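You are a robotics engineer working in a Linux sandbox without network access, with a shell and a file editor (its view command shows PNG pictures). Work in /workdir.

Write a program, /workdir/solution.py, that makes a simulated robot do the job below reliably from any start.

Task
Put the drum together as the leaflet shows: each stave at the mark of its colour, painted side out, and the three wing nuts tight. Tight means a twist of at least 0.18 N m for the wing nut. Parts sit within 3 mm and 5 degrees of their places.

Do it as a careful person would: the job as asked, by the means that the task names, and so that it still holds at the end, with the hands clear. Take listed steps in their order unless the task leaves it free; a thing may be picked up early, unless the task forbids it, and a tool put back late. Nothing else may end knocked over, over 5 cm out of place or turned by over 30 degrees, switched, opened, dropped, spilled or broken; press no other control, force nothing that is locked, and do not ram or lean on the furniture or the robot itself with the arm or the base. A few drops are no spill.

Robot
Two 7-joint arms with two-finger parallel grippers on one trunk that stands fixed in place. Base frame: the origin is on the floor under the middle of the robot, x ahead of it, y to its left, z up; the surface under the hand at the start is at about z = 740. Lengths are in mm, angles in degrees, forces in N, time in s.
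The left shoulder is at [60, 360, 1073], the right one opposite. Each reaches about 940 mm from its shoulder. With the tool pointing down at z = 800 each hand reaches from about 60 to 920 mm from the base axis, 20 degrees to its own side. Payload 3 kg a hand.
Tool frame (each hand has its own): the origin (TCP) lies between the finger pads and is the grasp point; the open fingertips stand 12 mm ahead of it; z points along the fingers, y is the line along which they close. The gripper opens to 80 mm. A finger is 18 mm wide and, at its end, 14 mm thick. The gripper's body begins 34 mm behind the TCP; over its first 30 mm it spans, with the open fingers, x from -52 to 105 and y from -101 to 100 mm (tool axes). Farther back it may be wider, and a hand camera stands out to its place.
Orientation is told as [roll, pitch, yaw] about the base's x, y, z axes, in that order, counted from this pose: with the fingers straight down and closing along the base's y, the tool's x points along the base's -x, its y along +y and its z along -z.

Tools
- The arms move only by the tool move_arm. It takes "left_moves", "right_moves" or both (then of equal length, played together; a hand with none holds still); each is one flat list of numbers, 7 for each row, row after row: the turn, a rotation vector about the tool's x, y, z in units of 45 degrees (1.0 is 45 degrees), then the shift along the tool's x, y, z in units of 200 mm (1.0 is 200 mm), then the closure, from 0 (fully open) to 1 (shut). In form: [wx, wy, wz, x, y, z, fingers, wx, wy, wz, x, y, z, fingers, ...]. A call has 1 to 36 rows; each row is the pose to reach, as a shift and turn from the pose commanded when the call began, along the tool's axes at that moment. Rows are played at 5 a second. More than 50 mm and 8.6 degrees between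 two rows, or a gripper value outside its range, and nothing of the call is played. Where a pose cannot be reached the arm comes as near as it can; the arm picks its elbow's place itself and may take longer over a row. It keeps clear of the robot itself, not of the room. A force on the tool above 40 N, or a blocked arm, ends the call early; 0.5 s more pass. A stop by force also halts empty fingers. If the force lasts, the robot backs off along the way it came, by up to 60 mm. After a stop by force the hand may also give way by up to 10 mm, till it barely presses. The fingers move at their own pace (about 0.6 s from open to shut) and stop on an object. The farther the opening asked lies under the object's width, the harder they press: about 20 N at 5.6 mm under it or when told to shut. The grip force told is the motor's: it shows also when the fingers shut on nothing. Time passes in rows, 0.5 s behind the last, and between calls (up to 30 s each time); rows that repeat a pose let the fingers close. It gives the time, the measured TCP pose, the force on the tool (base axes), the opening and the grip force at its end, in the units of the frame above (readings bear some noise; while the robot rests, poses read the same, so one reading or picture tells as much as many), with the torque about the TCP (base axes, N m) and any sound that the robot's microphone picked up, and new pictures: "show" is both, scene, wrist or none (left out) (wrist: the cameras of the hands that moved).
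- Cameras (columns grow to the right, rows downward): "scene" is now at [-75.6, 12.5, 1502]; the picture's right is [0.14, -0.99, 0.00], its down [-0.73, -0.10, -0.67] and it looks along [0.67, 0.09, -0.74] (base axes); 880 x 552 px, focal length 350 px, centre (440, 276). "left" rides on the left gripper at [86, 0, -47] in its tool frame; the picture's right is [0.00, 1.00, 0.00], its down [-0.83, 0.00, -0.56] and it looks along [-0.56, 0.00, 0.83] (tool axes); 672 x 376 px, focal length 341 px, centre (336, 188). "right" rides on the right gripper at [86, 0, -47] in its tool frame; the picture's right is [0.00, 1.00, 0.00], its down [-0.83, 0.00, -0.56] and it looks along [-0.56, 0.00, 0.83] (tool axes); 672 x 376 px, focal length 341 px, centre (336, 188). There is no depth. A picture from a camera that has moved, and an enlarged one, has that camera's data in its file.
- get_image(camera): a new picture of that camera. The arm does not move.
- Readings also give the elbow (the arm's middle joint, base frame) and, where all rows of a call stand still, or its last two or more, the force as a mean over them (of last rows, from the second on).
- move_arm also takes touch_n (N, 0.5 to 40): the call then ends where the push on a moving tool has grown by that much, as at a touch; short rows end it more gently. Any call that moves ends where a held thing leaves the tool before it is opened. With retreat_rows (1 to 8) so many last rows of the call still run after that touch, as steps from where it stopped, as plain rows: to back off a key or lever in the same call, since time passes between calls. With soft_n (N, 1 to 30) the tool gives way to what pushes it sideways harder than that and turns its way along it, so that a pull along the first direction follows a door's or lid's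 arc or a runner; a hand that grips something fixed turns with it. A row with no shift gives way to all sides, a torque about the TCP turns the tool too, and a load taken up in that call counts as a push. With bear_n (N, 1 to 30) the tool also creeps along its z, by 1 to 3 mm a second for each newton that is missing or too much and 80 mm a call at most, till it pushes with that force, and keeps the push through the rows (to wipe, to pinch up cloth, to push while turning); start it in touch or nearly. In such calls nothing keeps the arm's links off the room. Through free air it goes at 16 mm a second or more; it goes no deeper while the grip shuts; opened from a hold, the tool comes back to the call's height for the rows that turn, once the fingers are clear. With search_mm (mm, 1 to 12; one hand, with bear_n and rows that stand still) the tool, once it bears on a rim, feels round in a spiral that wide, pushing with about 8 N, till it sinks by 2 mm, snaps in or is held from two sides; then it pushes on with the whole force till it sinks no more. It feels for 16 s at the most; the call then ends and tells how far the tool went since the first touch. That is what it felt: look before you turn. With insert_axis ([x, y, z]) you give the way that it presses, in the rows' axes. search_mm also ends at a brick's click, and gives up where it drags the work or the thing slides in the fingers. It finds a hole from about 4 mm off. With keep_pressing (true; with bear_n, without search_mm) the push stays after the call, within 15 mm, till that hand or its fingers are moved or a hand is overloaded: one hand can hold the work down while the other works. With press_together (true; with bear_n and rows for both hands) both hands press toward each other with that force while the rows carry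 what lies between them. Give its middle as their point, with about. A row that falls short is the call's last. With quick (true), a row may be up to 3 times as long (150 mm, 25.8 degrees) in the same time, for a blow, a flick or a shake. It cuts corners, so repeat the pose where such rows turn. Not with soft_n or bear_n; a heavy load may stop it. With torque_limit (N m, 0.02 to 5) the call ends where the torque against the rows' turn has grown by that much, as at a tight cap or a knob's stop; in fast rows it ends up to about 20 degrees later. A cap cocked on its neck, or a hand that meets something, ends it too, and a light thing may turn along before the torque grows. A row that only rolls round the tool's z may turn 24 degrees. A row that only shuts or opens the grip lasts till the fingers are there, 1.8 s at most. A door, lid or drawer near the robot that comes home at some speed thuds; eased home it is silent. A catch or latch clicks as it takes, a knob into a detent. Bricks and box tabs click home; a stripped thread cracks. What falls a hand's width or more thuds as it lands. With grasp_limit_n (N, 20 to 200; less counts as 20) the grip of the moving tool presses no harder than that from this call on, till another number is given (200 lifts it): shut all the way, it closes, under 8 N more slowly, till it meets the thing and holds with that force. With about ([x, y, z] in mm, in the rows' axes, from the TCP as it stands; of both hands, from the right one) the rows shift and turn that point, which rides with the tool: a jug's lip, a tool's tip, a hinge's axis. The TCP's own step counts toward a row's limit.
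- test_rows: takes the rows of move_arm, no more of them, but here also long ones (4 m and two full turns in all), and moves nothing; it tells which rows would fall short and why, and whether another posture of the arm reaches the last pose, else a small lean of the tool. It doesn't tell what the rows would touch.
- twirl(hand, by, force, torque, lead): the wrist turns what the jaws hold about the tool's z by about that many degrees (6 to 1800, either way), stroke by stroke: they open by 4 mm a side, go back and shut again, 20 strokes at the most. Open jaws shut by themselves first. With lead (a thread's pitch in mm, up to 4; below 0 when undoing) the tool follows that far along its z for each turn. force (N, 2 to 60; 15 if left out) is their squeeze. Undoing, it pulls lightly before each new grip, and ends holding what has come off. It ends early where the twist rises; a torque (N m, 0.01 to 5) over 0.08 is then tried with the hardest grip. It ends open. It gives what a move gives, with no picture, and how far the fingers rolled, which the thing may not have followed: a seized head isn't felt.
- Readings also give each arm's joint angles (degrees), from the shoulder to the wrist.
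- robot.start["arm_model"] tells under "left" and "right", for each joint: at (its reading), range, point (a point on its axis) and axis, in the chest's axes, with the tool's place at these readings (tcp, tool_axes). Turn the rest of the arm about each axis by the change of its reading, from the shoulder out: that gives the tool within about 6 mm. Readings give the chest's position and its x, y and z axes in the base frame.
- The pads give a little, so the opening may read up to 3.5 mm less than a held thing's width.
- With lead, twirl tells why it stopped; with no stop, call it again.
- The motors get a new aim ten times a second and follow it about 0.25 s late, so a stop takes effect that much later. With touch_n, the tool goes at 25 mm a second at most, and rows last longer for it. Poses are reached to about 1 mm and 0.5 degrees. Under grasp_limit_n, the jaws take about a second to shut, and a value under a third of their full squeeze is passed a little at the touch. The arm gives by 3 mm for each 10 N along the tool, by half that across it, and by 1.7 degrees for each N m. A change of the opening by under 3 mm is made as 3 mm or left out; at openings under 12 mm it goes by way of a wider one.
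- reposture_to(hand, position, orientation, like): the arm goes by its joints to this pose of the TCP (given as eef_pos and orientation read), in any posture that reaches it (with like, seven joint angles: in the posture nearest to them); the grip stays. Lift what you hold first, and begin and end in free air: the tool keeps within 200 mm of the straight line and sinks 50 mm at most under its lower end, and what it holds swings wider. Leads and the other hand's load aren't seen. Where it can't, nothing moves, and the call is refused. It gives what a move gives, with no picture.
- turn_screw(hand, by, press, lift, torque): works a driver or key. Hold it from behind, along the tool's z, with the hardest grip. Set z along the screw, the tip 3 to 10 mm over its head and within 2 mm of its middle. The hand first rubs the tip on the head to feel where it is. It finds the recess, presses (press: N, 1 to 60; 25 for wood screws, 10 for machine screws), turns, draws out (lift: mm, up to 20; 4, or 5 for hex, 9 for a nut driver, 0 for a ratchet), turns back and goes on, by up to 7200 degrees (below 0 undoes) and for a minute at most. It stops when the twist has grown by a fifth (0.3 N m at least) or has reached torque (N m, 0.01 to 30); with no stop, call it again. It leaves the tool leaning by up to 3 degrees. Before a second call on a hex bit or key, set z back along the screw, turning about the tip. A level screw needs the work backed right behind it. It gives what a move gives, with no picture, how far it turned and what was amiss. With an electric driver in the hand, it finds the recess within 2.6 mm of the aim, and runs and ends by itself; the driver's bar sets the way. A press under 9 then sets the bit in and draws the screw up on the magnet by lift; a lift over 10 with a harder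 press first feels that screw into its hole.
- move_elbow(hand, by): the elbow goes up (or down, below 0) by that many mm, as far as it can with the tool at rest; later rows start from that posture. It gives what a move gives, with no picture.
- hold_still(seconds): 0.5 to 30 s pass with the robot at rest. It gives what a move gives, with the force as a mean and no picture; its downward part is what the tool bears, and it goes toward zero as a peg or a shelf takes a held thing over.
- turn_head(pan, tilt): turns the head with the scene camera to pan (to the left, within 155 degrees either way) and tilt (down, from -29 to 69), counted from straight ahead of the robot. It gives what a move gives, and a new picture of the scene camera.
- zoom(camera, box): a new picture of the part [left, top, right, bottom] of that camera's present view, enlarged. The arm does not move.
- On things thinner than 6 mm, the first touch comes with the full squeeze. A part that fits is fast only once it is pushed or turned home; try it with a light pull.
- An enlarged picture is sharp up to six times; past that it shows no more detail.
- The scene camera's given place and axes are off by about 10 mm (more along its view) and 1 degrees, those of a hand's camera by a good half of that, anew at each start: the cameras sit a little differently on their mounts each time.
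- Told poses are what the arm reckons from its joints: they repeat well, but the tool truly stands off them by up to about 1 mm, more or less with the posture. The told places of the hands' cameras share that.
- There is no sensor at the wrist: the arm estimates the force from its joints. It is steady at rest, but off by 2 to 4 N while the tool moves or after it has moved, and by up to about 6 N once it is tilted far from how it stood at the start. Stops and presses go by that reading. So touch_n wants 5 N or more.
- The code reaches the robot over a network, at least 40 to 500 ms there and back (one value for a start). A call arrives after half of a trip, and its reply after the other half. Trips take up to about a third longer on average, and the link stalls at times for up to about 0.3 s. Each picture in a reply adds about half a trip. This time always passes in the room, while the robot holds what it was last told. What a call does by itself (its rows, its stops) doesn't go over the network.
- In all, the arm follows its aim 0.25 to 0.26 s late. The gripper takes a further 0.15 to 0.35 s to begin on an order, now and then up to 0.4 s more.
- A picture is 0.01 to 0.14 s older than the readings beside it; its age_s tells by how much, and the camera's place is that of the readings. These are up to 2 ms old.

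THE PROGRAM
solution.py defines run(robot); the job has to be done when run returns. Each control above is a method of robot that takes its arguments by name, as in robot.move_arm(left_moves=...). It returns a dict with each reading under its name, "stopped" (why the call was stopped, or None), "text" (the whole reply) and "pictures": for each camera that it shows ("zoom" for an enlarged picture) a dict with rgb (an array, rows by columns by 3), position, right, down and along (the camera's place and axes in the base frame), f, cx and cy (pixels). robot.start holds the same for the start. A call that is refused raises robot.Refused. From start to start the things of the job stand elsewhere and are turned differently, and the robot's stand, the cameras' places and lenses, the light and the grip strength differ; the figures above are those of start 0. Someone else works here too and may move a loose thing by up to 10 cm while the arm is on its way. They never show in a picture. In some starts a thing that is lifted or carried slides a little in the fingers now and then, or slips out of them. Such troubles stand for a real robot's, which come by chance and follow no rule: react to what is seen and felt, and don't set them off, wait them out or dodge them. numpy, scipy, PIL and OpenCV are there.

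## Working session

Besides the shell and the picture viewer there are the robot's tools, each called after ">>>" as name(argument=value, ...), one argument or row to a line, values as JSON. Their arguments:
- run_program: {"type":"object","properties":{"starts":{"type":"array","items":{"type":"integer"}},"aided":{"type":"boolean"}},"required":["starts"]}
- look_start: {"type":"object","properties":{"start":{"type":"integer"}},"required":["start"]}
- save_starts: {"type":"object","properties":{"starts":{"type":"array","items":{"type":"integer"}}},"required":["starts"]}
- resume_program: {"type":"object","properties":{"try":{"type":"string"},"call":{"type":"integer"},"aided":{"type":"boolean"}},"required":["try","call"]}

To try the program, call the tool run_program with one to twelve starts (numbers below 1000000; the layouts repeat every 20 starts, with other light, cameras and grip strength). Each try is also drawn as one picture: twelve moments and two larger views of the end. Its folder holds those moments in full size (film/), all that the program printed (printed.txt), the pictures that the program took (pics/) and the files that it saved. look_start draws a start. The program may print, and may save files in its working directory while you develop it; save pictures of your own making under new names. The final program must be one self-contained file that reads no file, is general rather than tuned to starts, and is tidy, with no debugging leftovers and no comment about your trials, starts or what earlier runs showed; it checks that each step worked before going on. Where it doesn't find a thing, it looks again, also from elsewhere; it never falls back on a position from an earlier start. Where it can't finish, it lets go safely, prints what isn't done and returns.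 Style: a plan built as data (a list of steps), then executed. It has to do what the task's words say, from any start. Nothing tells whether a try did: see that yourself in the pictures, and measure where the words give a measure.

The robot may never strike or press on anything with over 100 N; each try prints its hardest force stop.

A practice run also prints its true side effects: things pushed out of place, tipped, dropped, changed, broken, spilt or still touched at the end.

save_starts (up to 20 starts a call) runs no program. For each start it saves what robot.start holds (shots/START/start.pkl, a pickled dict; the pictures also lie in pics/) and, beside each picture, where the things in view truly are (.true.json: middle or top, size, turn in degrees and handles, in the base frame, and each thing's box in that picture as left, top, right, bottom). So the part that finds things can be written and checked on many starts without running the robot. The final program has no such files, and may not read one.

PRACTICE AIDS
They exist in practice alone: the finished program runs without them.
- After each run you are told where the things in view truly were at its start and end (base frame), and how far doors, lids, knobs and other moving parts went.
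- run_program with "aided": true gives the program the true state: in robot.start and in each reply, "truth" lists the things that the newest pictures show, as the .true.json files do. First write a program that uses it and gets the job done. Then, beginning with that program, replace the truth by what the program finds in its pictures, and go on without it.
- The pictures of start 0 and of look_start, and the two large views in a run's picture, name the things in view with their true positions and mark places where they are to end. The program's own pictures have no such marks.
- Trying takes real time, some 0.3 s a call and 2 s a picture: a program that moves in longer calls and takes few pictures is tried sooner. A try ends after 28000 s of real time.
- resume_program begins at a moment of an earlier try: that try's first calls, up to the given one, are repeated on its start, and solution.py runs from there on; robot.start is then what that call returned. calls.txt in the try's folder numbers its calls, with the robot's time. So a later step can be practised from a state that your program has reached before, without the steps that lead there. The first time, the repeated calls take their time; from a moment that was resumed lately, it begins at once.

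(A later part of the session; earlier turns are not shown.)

```bash
cd /workdir && cat src/g_moves.py
```

```text
# ---------------------------------------------------------------- grasps and routes

WING_HEIGHT, WING_SPAN, WINGS_OPEN = 19.0, 39.3, 54.0


class Grasp:
    """The tool's pose in a part's frame, the opening to come with, and the width that the fingers then meet.

    In a flush one the fingertips go down till they touch what the part lies on. A rough one
    does not square the part, and serves only to fetch it to a better place.
    """

    def __init__(self, tool, opening, width, cost=0.0, flush=False, rough=False):
        self.tool, self.opening, self.width, self.cost = tool, opening, width, cost + rough
        self.flush, self.rough = flush, rough

    def unlikeness(self, grasp):
        return abs((self.tool - grasp.tool)[:3] * [30, 30, 30, 1]).sum() + 5 * abs(self.opening - grasp.opening)


def upright_grasps(point, yaws, leans, opening, width):
    """Grasps along the part's z with the TCP at the point, leaning about the line of closing."""
    return [Grasp(pose(point, downward(yaw) @ turn(lean * Y)), opening, width, abs(lean) / 90) for yaw in yaws for lean in leans]


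def wall_grasps(radius, height, opening, width, bearings):
    return [g for b in bearings for g in upright_grasps(polar(radius, b, height), (b - 90, b + 90), [0], opening, width)]


def closing(ways, leans, tilts=(0,)):
    """Tool axes that come from above and close along those directions, with leans about that line and tilts of it."""
    square = [turn(swing(way * [1, 1, 0], way)) @ downward(heading(way) + side) for way in np.reshape(ways, (-1, 3)) for side in (-90, 90)]
    return [axes @ turn(lean * Y) @ turn(tilt * X) for axes in square for lean in leans for tilt in tilts]


def low_grasps(part, point, attitudes, floor, opening, width, cost=0.0, flush=False, rough=False, least=1.5):
    """Grasps with the fingers as far past the point as the floor lets them go, but the TCP short of it by least."""
    out = []
    for axes in (axes for axes in attitudes if axes[2, 2] < -0.45):
        tool = pose(apply(part.pose, point), axes) @ shift(x=np.sign(round(axes[2, 0], 3)) * max(3.3, 6.4 * abs(axes[2, 0])))
        lowest = tool[2, 3] + 12 * axes[2, 2] - 9 * abs(axes[2, 0]) - (opening / 2 + 14) * abs(axes[2, 1])
        depth = max((floor + (1 if flush else 2) - lowest) / -axes[2, 2], least)
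        if depth < 9.5 + flush:
            out.append(Grasp(inv(part.pose) @ backed(tool, depth), opening, width, cost + angle(axes[:, 2], -Z) / 150,
                             flush and depth > least, rough))
    return out


TOP_GRASPS = upright_grasps([0, 0, -4], (0, 180), (0, -12, 12, -26, 26, -40, 40), 26, 10.5)


def stave_grasps(stave, floor):
    """By the faces at its top end; else across its width, squarely or askew; else by the faces elsewhere."""
    across, face = stave.pose[:3, 0], stave.pose[:3, 1]
    across, leans, out = across * [1, 1, abs(across[2]) > 0.14], (0, -20, 20, -38, 38), []
    askew = turn(np.outer([-32, -17, 17, 32], Z)) @ across
    for down in 90, 70, 110, 48, 26:
        point, cost = [0, 2.5, -down], abs(down - 80) / 100
        out += low_grasps(stave, point, closing(across, leans), floor - 1, 62, 46, cost, True)
        out += low_grasps(stave, point, closing(across, leans), floor, 56, 46, cost + 1, least=8)
        out += low_grasps(stave, point, closing(across, leans, (-7, 7)), floor - 1, 58, 46, cost, True, True)
        out += low_grasps(stave, point, closing(askew, leans[:3]), floor - 1, 80, 53, cost, True, True)
        for x in -17, 17:
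            out += low_grasps(stave, [x, 0, -down], closing(face, leans), floor, 26, 10.5, cost, rough=True)
    for y, down in itertools.product((1.4, -3, 6), (6, 114)):
        out += low_grasps(stave, [0, y, -down], closing(across, leans), floor, 58, 46, rough=True)
    out += low_grasps(stave, [0, 0, -128], closing(face, leans), floor, 24, 7, rough=True, least=4)
    return TOP_GRASPS + [g for g in out if hand_gaps(g.tool, g.opening, STAVE.cloud)[4:].min() > 4]


def nut_grasps(nut, floor):
    """By the tips of its wings; roughly also by its barrel, or aslant."""
    leans = (0, -9, 9, -20, 20, -29, 29, -43, 43)
    if abs(nut.pose[2, 2]) > 0.7:
        wings = heading(nut.pose[:, 1])
        return low_grasps(nut, 17.5 * Z, closing(polar(1, wings), leans), floor, WINGS_OPEN, WING_SPAN) \
            + low_grasps(nut, 17.5 * Z, closing(polar(1, wings), leans, (-12, 12)), floor, WINGS_OPEN, WING_SPAN, rough=True) \
            + low_grasps(nut, 8 * Z, closing(polar(1, wings + np.array([60, 90, 120])), leans), floor, 44, 18, rough=True)
    wings, roll = heading(nut.pose[:, 2]) + 90, abs(nut.pose[2, 1])
    tips = (15.5 if nut.pose[2, 2] < -0.25 else 17.5) * Z
    out = low_grasps(nut, tips, closing(polar(1, wings), leans[:3] if roll > 0.12 else leans), floor, WINGS_OPEN, WING_SPAN - 3 * roll, 0, True)
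    out += low_grasps(nut, 10 * Z, closing(polar(1, wings + 90), leans), floor, 42, 20, 0.3, True, True)
    for side in -1, 1:
        aslant = nut.pose[:3, :3] @ [0, 0.77 * side, -0.63] * [1, 1, 0]
        out += low_grasps(nut, [0, -3.4 * side, 13], closing(aslant, leans), floor, 50, 35, 0, True, True)
    return out


def buffer_grasps(buffer, floor):
    """Across its axis; roughly also with the hand tilted, or by its ends."""
    leans, point = (0, -12, 12, -26, 26, -45, 45), 6 * Z + 3 * buffer.pose[2, :3]
    if abs(buffer.pose[2, 2]) > 0.7:
        return low_grasps(buffer, 6 * Z, closing(polar(1, np.arange(0, 180, 30)), leans), floor, 34, 19) \
            + low_grasps(buffer, point, closing(polar(1, np.arange(0, 180, 10)), span(36, 9), (0, -9, 9)), floor, 28, 19, 0, True, True)
    ends = heading(buffer.pose[:, 2])
    return low_grasps(buffer, 6 * Z, closing(polar(1, ends + 90), leans), floor, 36, 19) \
        + low_grasps(buffer, point, closing(polar(1, ends + span(40, 20)), leans, (0, -12, 12)), floor, 36, 14, rough=True)


def presses_on(part):
    """The shut fingertips on the part's top, over its middle or farther along a stave. They count as grasps of no width."""
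    points, out = apply(part.pose, part.shape.cloud), []
    for along in span(52 if part.kind == "stave" else 0, 26):
        spot = middle_of(part) + along * part.pose[:3, 2]
        spot[2] = points[np.linalg.norm((points - spot)[:, :2], axis=1) < 14, 2].max()
        out += [Grasp(inv(part.pose) @ pose(spot, axes) @ shift(9 * np.sign(round(axes[2, 0], 3)), 0, -12), 0, 0, abs(along) / 100)
                for axes in closing(polar(1, np.arange(0, 180, 15)), span(51, 17))]
    return out


WALL_GRASPS = {
    "ring": wall_grasps(67.3, 21, 40, 21, span(180, 15)[1:]),
    "head": wall_grasps(73.4, 24, 20, 6.5, span(180, 15)[1:]),
    "hoop": wall_grasps(82.4, 19, 18, 5, [b + 120 * k for b in (30, 45, 60, 75, 90) for k in range(3)]),
}


class Planner:
    """Chooses hands, grasps and ways that keep clear of all that is known."""

    def __init__(self, rig, bench):
        self.rig, self.bench, self.tried = rig, bench, []

    def clears_table(self, tool, opening):
        low = hand_heights(tool, opening) - self.bench.floor
        return tool[2, 2] < -0.45 and low[:4].min() > -0.1 and low[4:].min() > 4

    def strain(self, hand, tool, opening, part=None, hover=40):
        """How awkward it is to come to that pose and to leave it; infinite where it cannot be done."""
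        arm, floor = self.rig.arms[hand], self.bench.floor
        twist, stretch = abs(arm.wrist(tool)), max(arm.stretch(tool), arm.stretch(raised(tool, min(hover, 40))))
        if twist > 152 or max(stretch, arm.stretch(raised(tool, hover))) > 706 or not self.clears_table(tool, opening):
            return np.inf
        cloud, tree = self.bench.obstacles(part)
        gaps = hand_gaps(tool, opening, cloud)
        fingers, body = gaps[:4].min(), min(gaps[4:].min(), hand_heights(tool, opening)[4:].min() - floor)
        if fingers < 0.7 or body < 4 or hand_gaps(backed(tool, 38), opening, cloud, 3).min() < 2:
            return np.inf
        if overhung(tool, cloud, 3) or overhung(backed(tool, 38), cloud, 3):
            return np.inf
        joints = arm.posture(tool)
        room = -1 if joints is None else arm.gap(joints, tree, floor)
        if room < 8:
            return np.inf
        return (np.exp(-fingers / 5) + 2 * np.exp(-body / 10) + 2 * np.exp(-room / 20) + (twist / 150) ** 4
                + (max(stretch - 640, 0) / 66) ** 2 + angle(tool[:3, 2], -Z) / 120 + 0.8 * arm.overbent(joints))

    def grasps(self, part):
        if part.kind in WALL_GRASPS:
            return WALL_GRASPS[part.kind]
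        return {"stave": stave_grasps, "nut": nut_grasps, "buffer": buffer_grasps}[part.kind](part, self.bench.level_under(part))

    def repeats(self, tool):
        """How often a hand has gone for about that pose before, and the part is there still."""
        return sum(norm(at(tool) - at(t)) < 7 and abs(tool - t)[:3, :3].max() < 0.25 for t in self.tried)

    def rated(self, part, grasps):
        """Those of the grasps that can be made, as (cost, hand, grasp), the easiest first."""
        picks = [(grasp.cost + self.strain(hand, tool, grasp.opening, part) + self.repeats(tool), hand, grasp)
                 for grasp in grasps for hand in HANDS for tool in [part.pose @ grasp.tool]]
        return sorted((p for p in picks if p[0] < np.inf), key=lambda p: p[0])

    def picks(self, part):
        """The ways to take the part. Awkward grasps count only where the others are hard."""
        grasps = self.grasps(part)
        picks = self.rated(part, [g for g in grasps if g.cost < 1])
        if not picks or picks[0][0] >= 2:
            picks = sorted(picks + self.rated(part, [g for g in grasps if g.cost >= 1]), key=lambda p: p[0])
        return picks

    def room_along(self, hand, path, opening):
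        """The least room that the hand, the arm and what is held have along the path."""
        arm, held, floor = self.rig.arms[hand], self.rig.held[hand], self.bench.floor
        (cloud, tree), joints, least = self.bench.obstacles(), self.rig.joints(hand), np.inf
        load = apply(held.pose, held.shape.cloud[::3]) if held else None
        for tool in path:
            joints = arm.solve(tool, joints, 20)
            if joints is None:
                return -np.inf
            least = min(least, *hand_gaps(tool, opening, cloud), *hand_heights(tool, opening) - floor, arm.gap(joints, tree, floor) + 8)
            if held:
                points = apply(tool, load)
                least = min(least, tree.query(points, distance_upper_bound=60)[0].min(), points[:, 2].min() - floor)
        return least

    def way(self, hand, goal, width):
        """The stops of a way that goes up as far as is needed and across to over the goal, or None."""
        arm, start, ways = self.rig.arms[hand], self.rig.tool(hand), []
        for height in max(start[2, 3], goal[2, 3]) + np.arange(0, 360, 20):
            if ways and height > 1200:
                break
            first, last = (self.drawn_in(arm, raised(frame, height - frame[2, 3])) for frame in (start, goal))
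            for stops in [first, last], [first, self.midway(arm, first, last), last]:
                across = [first] + [f for a, b in zip(stops, stops[1:]) for f in arm.between(a, b, 20, 8)]
                ways.append((self.room_along(hand, across, width), stops))
                if ways[-1][0] > -np.inf:
                    break
            if ways[-1][0] > 20:
                break
        room, stops = max(ways, key=lambda w: w[0])
        return stops if room > 6 else None

    def travel(self, hand, goal, opening=None):
        """Goes up, across, and down to the pose, slowly where the hand passes close to something."""
        rig, width = self.rig, max(self.rig.opening(hand), opening or 0)
        stops = self.way(hand, goal, width)
        if not stops and (rig.joints(hand)[5] < 0 or rig.swivel(hand) > 40):
            rig.unwind(hand)
            stops = self.way(hand, goal, width)
        if not stops:
            raise Trouble(f"there is no way for the {hand} arm")
        leaving, coming = (overhung(frame, self.bench.obstacles()[0], 12) for frame in (rig.tool(hand), goal))
        if leaving:
            self.creep(hand, stops[0])
        rig.move(hand, *stops, *[goal][coming:], opening=opening, step=30 if rig.held[hand] else 40)
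        if coming:
            self.creep(hand, goal)

    def creep(self, hand, goal):
        start = self.rig.tool(hand)
        if self.rig.feel_way(hand, goal, 5, 10) > 4:
            self.rig.move(hand, start, step=10)
            raise Trouble(f"something is in the way of the {hand} hand")

    @staticmethod
    def drawn_in(arm, tool):
        """The pose, moved toward the shoulder if the arm would be stretched."""
        excess = max(arm.stretch(tool) - 700, 0)
        return pose(1.2 * excess * unit((arm.points[0] - at(tool)) * [1, 1, 0])) @ tool

    @staticmethod
    def midway(arm, first, last):
        """A pose half way at a comfortable distance from the shoulder, with the tool upright."""
        middle = level(arm.between(first, last, norm(at(last) - at(first)) / 2 + 1, 400)[0] @ spin(X, 180)) @ spin(X, 180)
        way = (at(middle) - arm.points[0]) * [1, 1, 0]
        return pose(unit(way) * (np.clip(norm(way), 480, 620) - norm(way))) @ middle

    def parking(self, hand):
        return pose([380, 600 * self.rig.arms[hand].side, 1100], downward(0))

    def parked(self, hand):
        return norm(at(self.parking(hand)) - at(self.rig.tool(hand))) < 20

    def park(self, hand):
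        if not self.parked(hand):
            self.travel(hand, self.parking(hand))
        if self.rig.swivel(hand) > 40:
            self.rig.unwind(hand)
            self.rig.move(hand, self.parking(hand))

    def call_up(self, hand):
        """Makes room for that hand, and sets its posture right if need be."""
        self.park(other(hand))
        if self.rig.swivel(hand) > 70:
            self.park(hand)


class Move:
    """One carry: a hand takes the part with a grasp and brings it to the goal, a pose of the part.

    It ends in the seat or on the table. With a second grasp, the other hand takes the part over on the way.
    """

    def __init__(self, cost, part, hand, grasp, goal, seats, second=None):
        self.cost, self.part, self.hand, self.grasp = cost, part, hand, grasp
        self.goal, self.seats, self.second = goal, seats, second


def cheapest(moves):
    return min((m for m in moves if m and m.cost < np.inf), key=lambda m: m.cost, default=None)


class Router:
    """Finds how a part gets to its seat: straight, from hand to hand, or by way of the table."""

    def __init__(self, planner):
        self.planner, self.rig, self.bench = planner, planner.rig, planner.bench

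    def first_move(self, step):
        """The next move for the step. What lies on the base is cleared first, and a stray stave is used first."""
        loose = [p for p in self.bench.parts if p.known and not p.placed]
        wanted = [p for p in loose if p.name == step.name]
        strays = sorted((p for p in wanted if not self.bench.in_rack(p)), key=self.bench.on_base, reverse=True)
        for part in loose:
            if part not in strays[:1] and self.bench.on_base(part):
                for move in itertools.chain(self.stagings(part, self.planner.picks(part)), self.draggings(part)):
                    return move
        for parts, stops in itertools.product((strays, [p for p in wanted if p not in strays]), range(3)):
            move = cheapest([self.route(step, part, stops) for part in parts])
            if move:
                return move
        for part in wanted:
            for move in itertools.chain(self.draggings(part), self.stagings(part, self.planner.picks(part))):
                return move
        raise Trouble(f"the {step.name} cannot be taken where it is" if wanted else f"the {step.name} is not to be found")

    def route(self, step, part, stops):
        picks = self.planner.picks(part)
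        if not stops:
            return self.straight(step, part, picks) or self.passed_on(step, part, picks)
        before = part.pose
        for move in itertools.islice(self.stagings(part, picks), 18):
            part.pose = self.settled(part, move.goal)
            onward = self.route(step, part, stops - 1)
            part.pose = before
            if onward and (onward.cost < 4 or stops > 1):
                return move
        return None

    def seating(self, step, part, hand, grasp, known):
        """The (cost, goal) of the easiest way to set the part in with that grasp."""
        best = (np.inf, None)
        for turned in step.turns:
            goal = self.bench.base.pose @ step.seat @ spin(Z, turned)
            if step.kind == "buffer" and grasp.tool[2, 2] > 0:
                goal = goal @ shift(z=12) @ spin(X, 180)
            tool = raised(goal @ grasp.tool, step.short + 1.5)
            if angle(tool[:3, 2], -Z) > step.lean or grasp.rough:
                continue
            key = hand, (np.round(tool[:3], 2) + 0.0).tobytes()
            if key not in known:
                known[key] = self.planner.strain(hand, tool, grasp.width + 8, part, step.above)
                if step.kind == "nut":
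                    known[key] += abs(self.rig.arms[hand].wrist(tool) - 115) / 20
            best = min(best, (known[key], goal), key=lambda b: b[0])
        return best

    def straight(self, step, part, picks):
        best, known = None, {}
        for cost, hand, grasp in picks:
            if best and cost > best.cost - 0.2:
                break
            more, goal = self.seating(step, part, hand, grasp, known)
            best = cheapest([best, Move(cost + more, part, hand, grasp, goal, True)])
        return best

    def passed_on(self, step, part, picks):
        """For a stave that is taken across its width, well below its top: the other hand takes it over by the top."""
        best, known = None, {}
        for cost, hand, grasp in picks:
            if best and cost > best.cost - 1:
                break
            if step.kind == "stave" and grasp.width > 40 and grasp.tool[2, 3] < -60 and not grasp.rough:
                meeting, giver = self.meeting(hand, grasp.tool), apply(grasp.tool, HAND.cloud)
                cost += self.planner.strain(hand, meeting @ grasp.tool, grasp.opening, part, 0)
                for second in TOP_GRASPS:
                    room = hand_gaps(second.tool, second.opening, giver).min()
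                    if cost < np.inf and room > 25 and second.cost < 0.3:
                        more, goal = self.seating(step, part, other(hand), second, known)
                        more += self.planner.strain(other(hand), meeting @ second.tool, second.opening, part, 0) + 15 / room
                        best = cheapest([best, Move(cost + second.cost + more - 1.2, part, hand, grasp, goal, True, second)])
        return best

    def meeting(self, giver, tool):
        """The stave's pose for the handing over, in which the two hands lean alike, each to its own side."""
        side = self.rig.arms[giver].side
        down, apart = unit(tool[:3, 2] - Z), unit(tool[:3, 2] + Z)
        axes = Rotation.align_vectors([-Z, -side * Y], [down, apart])[0].as_matrix()
        return pose([470, -30 * side, self.bench.floor + 340], axes)

    def attitudes(self, part, grasp):
        """How the part may be turned when it is put down, as (cost, axes), the best first.

        A stave is laid flat, or so nearly that it sinks the rest of the way. A small part is set upright if it can be.
        """
        axes, line = part.pose[:3, :3], (part.pose @ grasp.tool)[:3, 1]
        if part.kind == "stave":
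            axes = turn(swing(line, line * [1, 1, 0])) @ axes
            axes, way = turn(swing(axes[:, 2], axes[:, 2] * [1, 1, 0])) @ axes, unit(line * [1, 1, 0])
            return [(abs(slope) / 25, turn(way * (slope + over)) @ axes) for slope in (0, -20, 20, -38, 38) for over in (0, 180)]
        ends = [axes[:, 2], -axes[:, 2]] if part.kind == "buffer" else [axes[:, 2]]
        if part.kind in WALL_GRASPS or max(end[2] for end in ends) > 0.7:
            return [(0, turn(swing(axes[:, 2] * np.sign(axes[2, 2]), Z)) @ axes)]
        if grasp.rough:
            return [(0, axes)]
        out = [(8, turn(swing(axes[:, 2], axes[:, 2] * [1, 1, 0])) @ axes)]
        for end, tilt in itertools.product(ends, (0, 12, 24, 34)):
            way = line * np.sign(np.cross(end, Z) @ line)
            out.append((tilt / 30, turn(way * (angle(end, Z) - tilt)) @ axes))
        return sorted(out, key=lambda o: o[0])

    def settled(self, part, goal):
        """How the part comes to rest when it is let go in that pose. A nut on its side may well tip onto its wings."""
        axes = goal[:3, :3]
        if self.bench.in_rack(Body(part.kind, part.shape, goal)):
            return goal
        upright = abs(axes[2, 2]) > 0.7 and part.kind != "stave"
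        lying = polar(1, heading(axes[:, 2]), -0.49 * (part.kind == "nut"))
        axes = turn(swing(axes[:, 2], Z * np.sign(axes[2, 2]) if upright else lying)) @ axes
        if part.kind == "stave":
            axes = turn(swing(axes[:, 1], Z if axes[2, 1] > -0.1 else -Z)) @ axes
        return pose(middle_of(part, goal) * [1, 1, 0]) @ resting(part.shape, axes, self.bench.floor)

    def racking(self, part, hand, grasp):
        """The easiest move that stands a stave in a free slot of the rack, or None."""
        goals = [slot @ spin(Z, turned) for slot in self.bench.rack_slots() for turned in (0, 180)
                 if part.kind == "stave" and not self.bench.taken(part, slot)]
        return cheapest(Move(self.planner.strain(hand, raised(goal @ grasp.tool, 1), grasp.opening, part, 140),
                             part, hand, grasp, goal, False) for goal in goals)

    def leeways(self, part):
        """Shifts along the table that take the part to more room or nearer the robot and past nothing, the best first."""
        points, middle, tree = apply(part.pose, part.shape.cloud), middle_of(part), self.bench.obstacles(part)[1]

        def merit(way):
            rooms = [tree.query(points + share * way)[0].min() for share in np.linspace(0, 1, int(norm(way) / 8) + 2)]
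            free = min(rooms) > min(rooms[0] - 1, 6) and self.bench.margin(middle + way) > min(self.bench.margin(middle) - 5, 50)
            return min(rooms[-1], 50) - 0.15 * norm((middle + way)[:2] - HANDY) - 0.05 * norm(way) if free else -np.inf

        ways = np.concatenate([polar(far, heading(part.pose[:, 2]) + span(180, 360 / count)[1:])
                               for far, count in ((20, 8), (35, 12), (55, 12), (80, 18), (130, 24))])
        merits = np.array([merit(way) for way in ways])
        return ways[np.argsort(-merits)[:np.isfinite(merits).sum()]]

    def draggings(self, part):
        """Moves that draw a low part to where it can be taken, with the shut fingers pressed on its top."""
        planner, before, cloud = self.planner, part.pose, self.bench.obstacles(part)[0]
        if np.ptp(apply(before, part.shape.cloud)[:, 2]) > 70 or part.kind in WALL_GRASPS:
            return
        presses = planner.rated(part, presses_on(part))[:30]
        for way in self.leeways(part)[:24 * bool(presses)]:
            part.pose = pose(way) @ before
            easy = any(cost < 6 for cost, _, _ in planner.picks(part))
            part.pose = before
            shifts = pose(np.linspace(1.2 * way, 0 * way, int(norm(way) / 6), endpoint=False))
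            for cost, hand, grasp in presses if easy else []:
                tools = shifts @ before @ grasp.tool
                if planner.strain(hand, tools[0], 0, part) < np.inf and min(hand_gaps(t, 0, cloud).min() for t in tools) > 2.5:
                    yield Move(cost, part, hand, grasp, shifts[0] @ before, False)

    def stagings(self, part, picks):
        """Moves to free spots of the table, the easiest for each spot first."""
        room = {"stave": 72, "ring": 85, "head": 92, "hoop": 112}.get(part.kind, 40)
        ways = [Move(cost + more, part, hand, grasp, resting(part.shape, axes, self.bench.floor), False)
                for cost, hand, grasp in picks[:60] for more, axes in self.attitudes(part, grasp)]
        ways = [w for w in ways if self.planner.clears_table(raised(w.goal @ w.grasp.tool, 1), w.grasp.opening)]
        for spot in self.bench.free_spots(room, part):
            moves = []
            for way in sorted(ways, key=lambda w: w.cost)[:24]:
                if not any(m.cost < way.cost - 1 for m in moves):
                    for goal in spread_out(way.goal, spot[None], span(180, 45)[1:]):
                        strain = self.planner.strain(way.hand, raised(goal @ way.grasp.tool, 1), way.grasp.opening, part)
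                        moves += [Move(way.cost + strain, part, way.hand, way.grasp, goal, False)] if strain < np.inf else []
            kept = []
            for move in sorted(moves, key=lambda m: m.cost):
                if len(kept) < 6 and all(norm(turn_of(inv(k.goal) @ move.goal)) > 40 for k in kept):
                    kept.append(move)
                    yield move
```

```bash
cd /workdir && cat src/f_bench.py
```

```text
# ---------------------------------------------------------------- what is on the table

SHOWS = {"base": 0.3, "stave": 0.35, "ring": 0.45, "head": 0.4, "hoop": 0.45, "buffer": 0.55, "nut": 0.34}
UNSURE = {"stave": 0.3, "ring": 0.05, "head": 0.05, "hoop": 0.05, "buffer": 0.08, "nut": 0.08}
MEMBRANE, HANDY = 162.7, np.array([520, 0])


class Bench:
    """Knows where things are, and keeps that up to date."""

    def __init__(self, rig):
        self.rig, self.floor = rig, TABLE
        self.base = Body("base", BASE, shift(z=TABLE))
        self.parts = [Body(kind, shape, shift(z=TABLE)) for kind, shape, count in (
            ("ring", RING, 1), ("hoop", HOOP, 1), ("head", HEAD, 1), ("buffer", BUFFER, 3), ("nut", NUT, 3))
            for _ in range(count)]
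        for part in self.parts:
            part.known = False
        self.furniture, self.marks, self.rack, self.bare, self.ghosts = [], [], None, None, []
        self.crowd, self.at_drum = (None, None, None), rig.mounts["scene"]

    @property
    def bodies(self):
        return [self.base] + self.furniture + [p for p in self.parts if p.known]

    def obstacles(self, leave_out=None):
        """The surface points of all that lies or stands about, and a search tree over them."""
        bodies = [b for b in self.bodies if b is not leave_out and not b.hand]
        key = [b.pose.tobytes() for b in bodies]
        if key != self.crowd[0]:
            cloud = np.concatenate([apply(b.pose, b.shape.cloud) for b in bodies])
            cloud = cloud[np.unique(np.round(cloud / 3), axis=0, return_index=True)[1]]
            self.crowd = (key, cloud, cKDTree(cloud))
        return self.crowd[1:]

    def overview(self):
        corners = grid(AREA[:, 0], AREA[:, 1] * [0.9, 0.9], [TABLE])
        return self.rig.look_over(np.concatenate([corners, corners[2:] + 120 * Z]))

    def calibrate(self, hand, views):
        """Works out how the hand's camera sits, from its views of the base and of its own fingers."""
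        mount, seen = self.rig.mounts[hand], []
        for view in views:
            probe = Body("base", BASE, self.base.pose)
            if find_base(view, probe) > SHOWS["base"]:
                thirds = round(heading((inv(self.base.pose) @ probe.pose)[:, 0]) / 120)
                seen.append((view, inv(view.pose) @ probe.pose @ spin(Z, -120 * thirds)))
        if len(seen) < 3:
            raise Trouble(f"the {hand} camera does not see the base")
        points = np.concatenate([polar(70, [0, 90, 180, 270], BASE_HEIGHT), polar(ROD_RADIUS, [0, 120, 240], 100)])
        start = seen[0][0].told @ seen[0][1]

        def unpack(x):
            return pose(x[:3], turn(x[3:6])), pose(at(start) + x[6:9], turn((heading(start[:, 0]) + x[9]) * Z))

        def misses(x):
            sits, base = unpack(x)
            gaps = [apply(view.told @ sits @ local, points) - apply(base, points) for view, local in seen]
            return np.r_[np.ravel(gaps), x[:3] / 12, x[3:6], (base[2, 3] - self.floor) * 0.5]

        mount.pose, self.base.pose = unpack(least_squares(misses, np.zeros(10), loss="soft_l1").x)
        pivot = inv(views[0].told) @ views[0].tools[hand]
        fit(views, [], {mount: (pivot, [1.5, 1.5, 1.5, 0.02, 0.02, 0.1])}, reaches=(2, 1, 0.5))
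        sharpen([view for view, _ in seen], self.base, [2, 2, 2, 0.02, 0.02, 1], [])
        self.floor = self.base.pose[2, 3]

    def take_stock(self, wide, view, seen_base):
        """With the base measured by the hands, sets the scene camera right and finds all else. Returns the doubtful sightings."""
        mount, turns = view.mount, round(heading((inv(self.base.pose) @ seen_base)[:, 0]) / 120)
        mount.pose = inv(view.told) @ self.base.pose @ spin(Z, 120 * turns) @ inv(seen_base) @ view.pose
        fit([view], [self.base], {mount: (mount.pose, [10, 10, 20, 1, 1, 1])})
        self.marks = [paint_of(view.colour(apply(self.base.pose, polar(75, 20 + 40 * k + span(12, 2), BASE_HEIGHT)), [self.base]))
                      for k in range(9)]
        self.find_rack(view)
        self.find_leaflets(wide)
        doubtful = self.find_missing([view])
        flat = [p for p in self.parts if p.known and p.kind != "stave"]
        free = {p: (pose(middle_of(p)), [3, 3, 0.1, 0.1, 0.1, 3]) for p in flat}
        fit([view], [self.base] + flat, {**free, mount: (mount.pose, [3, 3, 3, 0.3, 0.3, 0.3])}, self.bodies)
        self.map_table(view)
        return doubtful

    def find_rack(self, view):
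        probe = Body("rack", FULL_RACK, np.eye(4))
        places = grid(*(np.arange(low, high, 7.0) for low, high in np.transpose(AREA)))
        for yaws in 90 + span(30, 6), 270 + span(150, 6):
            found = hunt([view], probe, spread_out(shift(z=self.floor), places, yaws), 7, span(4, 1), FLAT, [self.base])
            if found and found[0][0] > 0.55:
                break
        if not found or found[0][0] < 0.4:
            raise Trouble("the rack of staves is not in sight")
        self.rack = Body("rack", RACK, found[0][1])
        self.furniture.append(self.rack)
        staves = [Body("stave", STAVE, slot) for slot in self.rack_slots()]
        self.parts += staves
        for stave in staves:
            stave.colour = stave_paint([view], stave, self.bodies)

    def find_leaflets(self, view):
        probe = Body("leaflet", LEAFLET, np.eye(4))
        frames = spread_out(shift(z=self.floor), grid(np.arange(600, 1100, 9.0), np.arange(-500, 900, 9.0)), span(24, 3))
        for quality, frame in hunt([view], probe, frames, 9, span(3, 1), [10, 10, 1, 0.3, 0.3, 5], self.bodies, 10):
            if quality > 0.42 and all(norm(at(frame) - at(b.pose)) > 380 for b in self.furniture if b.kind == "leaflet"):
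                self.furniture.append(Body("leaflet", LEAFLET, frame))

    def missing(self, kind=None):
        return [p for p in self.parts if not p.known and kind in (None, p.kind)]

    def credible(self, part, quality, frame):
        """Whether a sighting counts. It has to be clearer where a hand has looked in vain."""
        doubt = 0.05 * sum(norm(middle_of(part, frame) - ghost) < 15 for ghost in self.ghosts)
        return quality - doubt > SHOWS[part.kind] and not self.taken(part, frame)

    def sightings(self, views, part, floor, area):
        """Where the views may show such a part. A stave is sought among the edges that nothing known accounts for."""
        for view in views:
            view.discount(self.bodies if part.kind == "stave" else [], self.bodies)
        found = FINDERS[part.kind](views, part, floor, self.bodies, np.clip(area, *AREA))
        for view in views:
            view.discount([], [])
        return found

    def find_missing(self, views, area=AREA):
        """Looks for the parts whose place is not known. Returns what may be one but does not show clearly, the likeliest first."""
        doubtful = []
        for kind in FINDERS:
            for floor, region in self.levels(kind, area):
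                for part in self.missing(kind)[:1]:
                    for quality, frame in self.sightings(views, part, floor, region):
                        if self.missing(kind) and self.credible(part, quality - UNSURE[kind], frame):
                            self.identify(views, kind, frame)
                        else:
                            doubtful.append((quality, Body(kind, part.shape, frame)))
        return sorted(doubtful, key=lambda d: SHOWS[d[1].kind] - d[0])

    def confirm(self, views, probe):
        """Settles by these views whether there is a missing part about where the probe is."""
        middle = middle_of(probe)
        floor = self.floor if probe.kind == "stave" else self.level_under(probe)
        reach = np.ptp(probe.shape.cloud, axis=0).max() / 2 + 25
        for quality, frame in self.sightings(views, probe, floor, middle[:2] + [[-reach], [reach]]):
            if self.credible(probe, quality, frame) and norm(middle_of(probe, frame) - middle) < reach:
                self.identify(views, probe.kind, frame)
                return
        self.ghosts.append(middle)

    def places_to_look(self):
        """The base, and while parts are missing, where they were last and then all over the table."""
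        spots = [at(self.base.pose)[:2]]
        yield spots[0]
        for part in self.parts:
            if not part.known and norm(middle_of(part)[:2]) > 200 and all(norm(middle_of(part)[:2] - s) > 90 for s in spots):
                spots.append(middle_of(part)[:2])
                yield spots[-1]
        for spot in sorted(grid([480, 740], [-280, 20, 320]), key=lambda s: norm(s - spots[-1])):
            if self.missing():
                yield spot

    def levels(self, kind, area):
        """The heights on which such a part may lie, each with its area."""
        yield self.floor, area
        if kind in ("buffer", "nut") and any(p.placed for p in self.parts):
            yield self.floor + MEMBRANE, at(self.base.pose)[:2] + [[-75], [75]]
            yield self.floor + RACK_HEIGHT, at(self.rack.pose)[:2] + [[-120], [120]]

    def identify(self, views, kind, frame):
        """Settles which of the missing parts it is that has been found."""
        paint = stave_paint(views, Body(kind, STAVE, frame), self.bodies) if kind == "stave" else None
        part = max(self.missing(kind), key=lambda p: (p.colour == paint, -displacement(p, frame)))
        part.pose, part.known = frame, True

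    def review(self, views, parts):
        """Checks that these parts are where they were last, as far as the views show those places. The first is the sharpest."""
        for part in parts:
            if part.known and sum(len(view.showing(part, self.bodies)) for view in views) > 60:
                quality, frame = self.spot(views[:1], part)
                if quality < SHOWS[part.kind] + 0.1:
                    quality, frame = max((quality, frame), self.spot(views, part), key=lambda f: f[0])
                part.known = self.credible(part, quality + 0.08 * part.placed, frame)
                stays = (part.placed and part.kind == "buffer") or displacement(part, frame) < 3.5
                if part.placed and part.kind == "nut":
                    part.pose = pose(at(part.pose), level(frame)[:3, :3])
                    part.known = part.known or any(has_colour(view, part, part.pose) for view in views)
                elif part.known and not stays:
                    part.pose = frame

    def map_table(self, view):
        """Notes how far each spot of the table is from its edge and from things that are not the job's."""
        points, image, seen = chart(view, self.floor, 5.0)
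        tints = tint(cv2.GaussianBlur(image, (0, 0), 0.8))
        wood = abs(tints - np.median(tints[paint_map(image) == 3], 0)).max(-1) < 0.17
        covered = view.hidden(points.reshape(-1, 3), self.bodies).reshape(wood.shape)
        free = ndimage.binary_closing(seen & (wood | ndimage.binary_dilation(covered, iterations=2)))
        self.bare = points.reshape(-1, 3), 5 * ndimage.distance_transform_edt(free).ravel()

    def margin(self, point):
        return self.bare[1][np.linalg.norm(self.bare[0][:, :2] - point[:2], axis=1).argmin()]

    def free_spots(self, room, part, count=6):
        """Spots of the bare table with that much room around, the handiest first."""
        points, margin = self.bare
        apart = cKDTree(self.obstacles(part)[0][:, :2]).query(points[:, :2])[0]
        merit = np.minimum(apart, 170) + np.minimum(margin, room + 40) - 0.12 * np.linalg.norm(points[:, :2] - HANDY, axis=1)
        merit[(margin < room) | (apart < room)] = -np.inf
        spots = []
        while len(spots) < count and np.isfinite(merit.max()):
            spots.append(points[merit.argmax()])
            merit[np.linalg.norm(points - spots[-1], axis=1) < 70] = -np.inf
        return spots

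    def drum_outline(self):
        return apply(self.base.pose, np.concatenate([polar(115, span(180, 30), z) for z in (0, ROD_HEIGHT + 10)]))

    def follow_base(self, before):
        for part in self.parts:
            if part.placed:
                part.pose = self.base.pose @ inv(before) @ part.pose

    def blocked(self, scene):
        return len(scene.showing(self.base, self.bodies)) < 200

    def track_base(self, scene, close=None):
        """Finds the base again in a picture of the scene camera, unless an arm is in its way, and more exactly in one from a hand."""
        before, spread = self.base.pose, [2, 2, 0.05, 0.01, 0.01, 1]
        first = close if close and self.blocked(scene) else scene
        self.base.pose = level(raised(before, self.floor - before[2, 3]))
        if sharpen([first], self.base, spread, self.bodies, (1.5, 0.8)) < 0.45:
            self.base.pose = before
            for reach, step in (12, 2), (130, 4):
                offsets = grid(span(reach, step), span(reach, step), 0, 0, 0, span(4 + reach / 5, step))
                found = self.hunt_drum(first, at(before), offsets, step, 4)
                if found and found[0][0] > SHOWS["base"]:
                    self.base.pose = found[0][1]
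                    break
            else:
                raise Trouble("the base is not where it was")
        self.follow_base(before)
        if close:
            before = self.base.pose
            sharpen([close], self.base, [0.7, 0.7, 0.3, 0.05, 0.05, 0.2], self.bodies, (1.5, 1, 0.6))
            self.follow_base(before)
        if close and first is scene:
            scene.mount = self.at_drum = Mount(scene.mount.pose)
            pivot = inv(scene.told) @ pose(middle_of(self.base))
            fit([scene], [self.base], {scene.mount: (pivot, [1, 1, 0.5, 0.05, 0.05, 0.2])}, self.bodies, (1.5, 0.8))

    def rack_slots(self):
        return self.rack.pose @ RACK_SLOTS

    def in_rack(self, part):
        return part.kind == "stave" and part.pose[2, 2] > 0.99 and \
            np.linalg.norm(at(self.rack_slots()) - at(part.pose), axis=1).min() < 9

    def on_base(self, part):
        return np.linalg.norm((apply(part.pose, part.shape.cloud) - at(self.base.pose))[:, :2], axis=1).min() < 75

    def track_rack(self, view):
        """Follows the rack, with the staves in it, where it has been moved."""
        before = self.rack.pose
        staves = [b for b in self.bodies if self.in_rack(b)]
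        others = [b for b in self.bodies if b is not self.rack and b not in staves]
        probe = Body("rack", sum((STAVE.moved(inv(before) @ s.pose) for s in staves), RACK), before)
        frames = varied(before, before, grid(span(120, 4), span(120, 4), 0, 0, 0, span(32, 4)))
        for quality, frame in hunt([view], probe, frames, 4, span(3, 1), FLAT, others, 4, True)[:1]:
            if quality > support([view], probe, others) + 0.1:
                for body in staves + [self.rack]:
                    body.pose = frame @ inv(before) @ body.pose

    def hunt_drum(self, view, pivot, offsets, step, count):
        """Looks for the base with all that is on it, shifted by the offsets and turned about the pivot."""
        back = inv(self.base.pose)
        shapes = [p.shape.unseen() if p.kind == "nut" else p.shape for p in self.parts if p.placed]
        frames = [back @ p.pose for p in self.parts if p.placed]
        drum = Body("drum", sum(map(Shape.moved, shapes, frames), BASE), self.base.pose)
        return hunt([view], drum, varied(drum.pose, pose(pivot), offsets), step, span(2, 0.7),
                    [2, 2, 0.05, 0.01, 0.01, 1], [b for b in self.bodies if b.hand], count, True)

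    def track_drag(self, hand, nut, turned):
        """Follows the drum after the hand has turned that nut by so much. Returns how far the drum has turned along."""
        before, axes = self.base.pose, nut.pose[:3, :3]
        offsets = grid(span(3, 1.5), span(3, 1.5), 0, 0, 0, np.arange(-turned - 4, 4, 0.8))
        scene = self.rig.look_at(self.drum_outline())
        scene.mount = self.at_drum
        found = self.hunt_drum(self.rig.look(hand) if self.blocked(scene) else scene, at(nut.pose), offsets, 1.5, 2)
        if not found or found[0][0] < SHOWS["base"]:
            raise Trouble("the drum is not where it was")
        self.base.pose = found[0][1]
        self.follow_base(before)
        nut.pose = pose(at(nut.pose), axes)
        return -heading((inv(before) @ self.base.pose)[:, 0])

    def refine_held(self, views, part):
        fit(views, [part], {part: (np.eye(4), [0.7, 0.5, 0.3, 1.5, 1.5, 1.5])}, self.bodies, (2, 1, 0.6))

    def track_held(self, views, part):
        """Measures how the part sits in the fingers, also where it has slid."""
        pivot, before, others = np.eye(4), part.pose, self.bodies
        for view in views:
            view.discount([b for b in others if b is self.base or b.placed], others)
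        self.refine_held(views, part)
        found = [(support(views, part, others) + 0.09, part.pose)]
        offsets = grid(span(8, 1), 0, np.arange(-2, 15), 0, span(14, 0.7), 0)
        frames, part.pose = varied(before, pivot, offsets), before
        values = sum(scores(view, part, frames, 0.8, view.showing(part, others)) for view in views)
        for part.pose in peaks(frames, values, 3, 3, part.shape.cloud[[0, -1]]):
            fit(views, [part], {part: (pivot, [1.5, 0.5, 1.5, 1.5, 1.5, 1.5])}, others, (2, 1, 0.6))
            found.append((support(views, part, others), part.pose))
        quality, part.pose = max(found, key=lambda f: f[0])
        return quality

    def spot(self, views, part, reach=7.2):
        """Finds a part again that lies or stands about where it did. Returns how well it shows, and its pose."""
        turns = [0] if part.kind in ROUND else span(48 if part.kind == "nut" else 6, 3)
        tilt = 2 if part.kind in ("stave", "nut") else 0.5
        offsets = grid(span(reach, 1.2), span(reach, 1.2), 0, 0, 0, turns)
        frames = varied(part.pose, pose(middle_of(part)), offsets)
        spread = [2, 2, 0.4, tilt, tilt, min(max(turns), 3)]
        found = hunt(views, part, frames, 1.2, np.unique(np.clip(turns, -2, 2)), spread, self.bodies, 3, part.kind != "nut")
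        quality, frame = (found + [(0, part.pose)])[0]
        if part.kind == "stave":
            outer, top = paints_seen(views, Body("stave", STAVE, frame), [b for b in self.bodies if b is not part])[:2]
            if outer + top and part.colour not in outer + top:
                return 0, part.pose
        return quality, frame

    def relocate(self, view, part):
        """Finds a loose part in a hand's picture, where it was or nearby."""
        middle = middle_of(part)
        found = [self.spot([view], part)]
        if part.kind in RESTS and found[0][0] < 0.68:
            nearby = FINDERS[part.kind]([view], part, self.level_under(part), self.bodies, middle[:2] + [[-130], [130]])
            found += [f for f in nearby if f[0] > found[0][0] + 0.08 and not self.taken(part, f[1])]
        quality, frame = max(found, key=lambda f: f[0])
        if quality < SHOWS[part.kind]:
            part.known = False
            self.ghosts.append(middle)
            raise Trouble(f"the {part.name} is not where it was")
        part.pose = level(frame) if angle(frame[:3, 2], Z) < 3 and part.kind != "stave" else frame

    def level_under(self, part):
        lowest = apply(part.pose, part.shape.cloud)[:, 2].min()
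        return self.floor if lowest < self.floor + 3 else lowest

    def taken(self, part, frame):
        """Whether another part of that kind is known to be there."""
        reach, back = np.maximum(0.45 * np.ptp(part.shape.cloud, axis=0), 9), inv(pose(middle_of(part, frame), frame[:3, :3]))
        return any((abs(apply(back, middle_of(p))) < reach).all() for p in self.bodies if p is not part and p.kind == part.kind)

    def seated(self, views, part):
        """Whether the part shows in its seat."""
        quality, frame = self.spot(views, part, 4.8)
        off = inv(part.pose) @ frame
        good = quality > 0.8 * SHOWS[part.kind] and norm(at(off)) < 3.5 and angle(off[:3, 2], Z) < 6
        if good and part.kind == "nut":
            part.pose = pose(at(part.pose), level(frame)[:3, :3])
        return good
```

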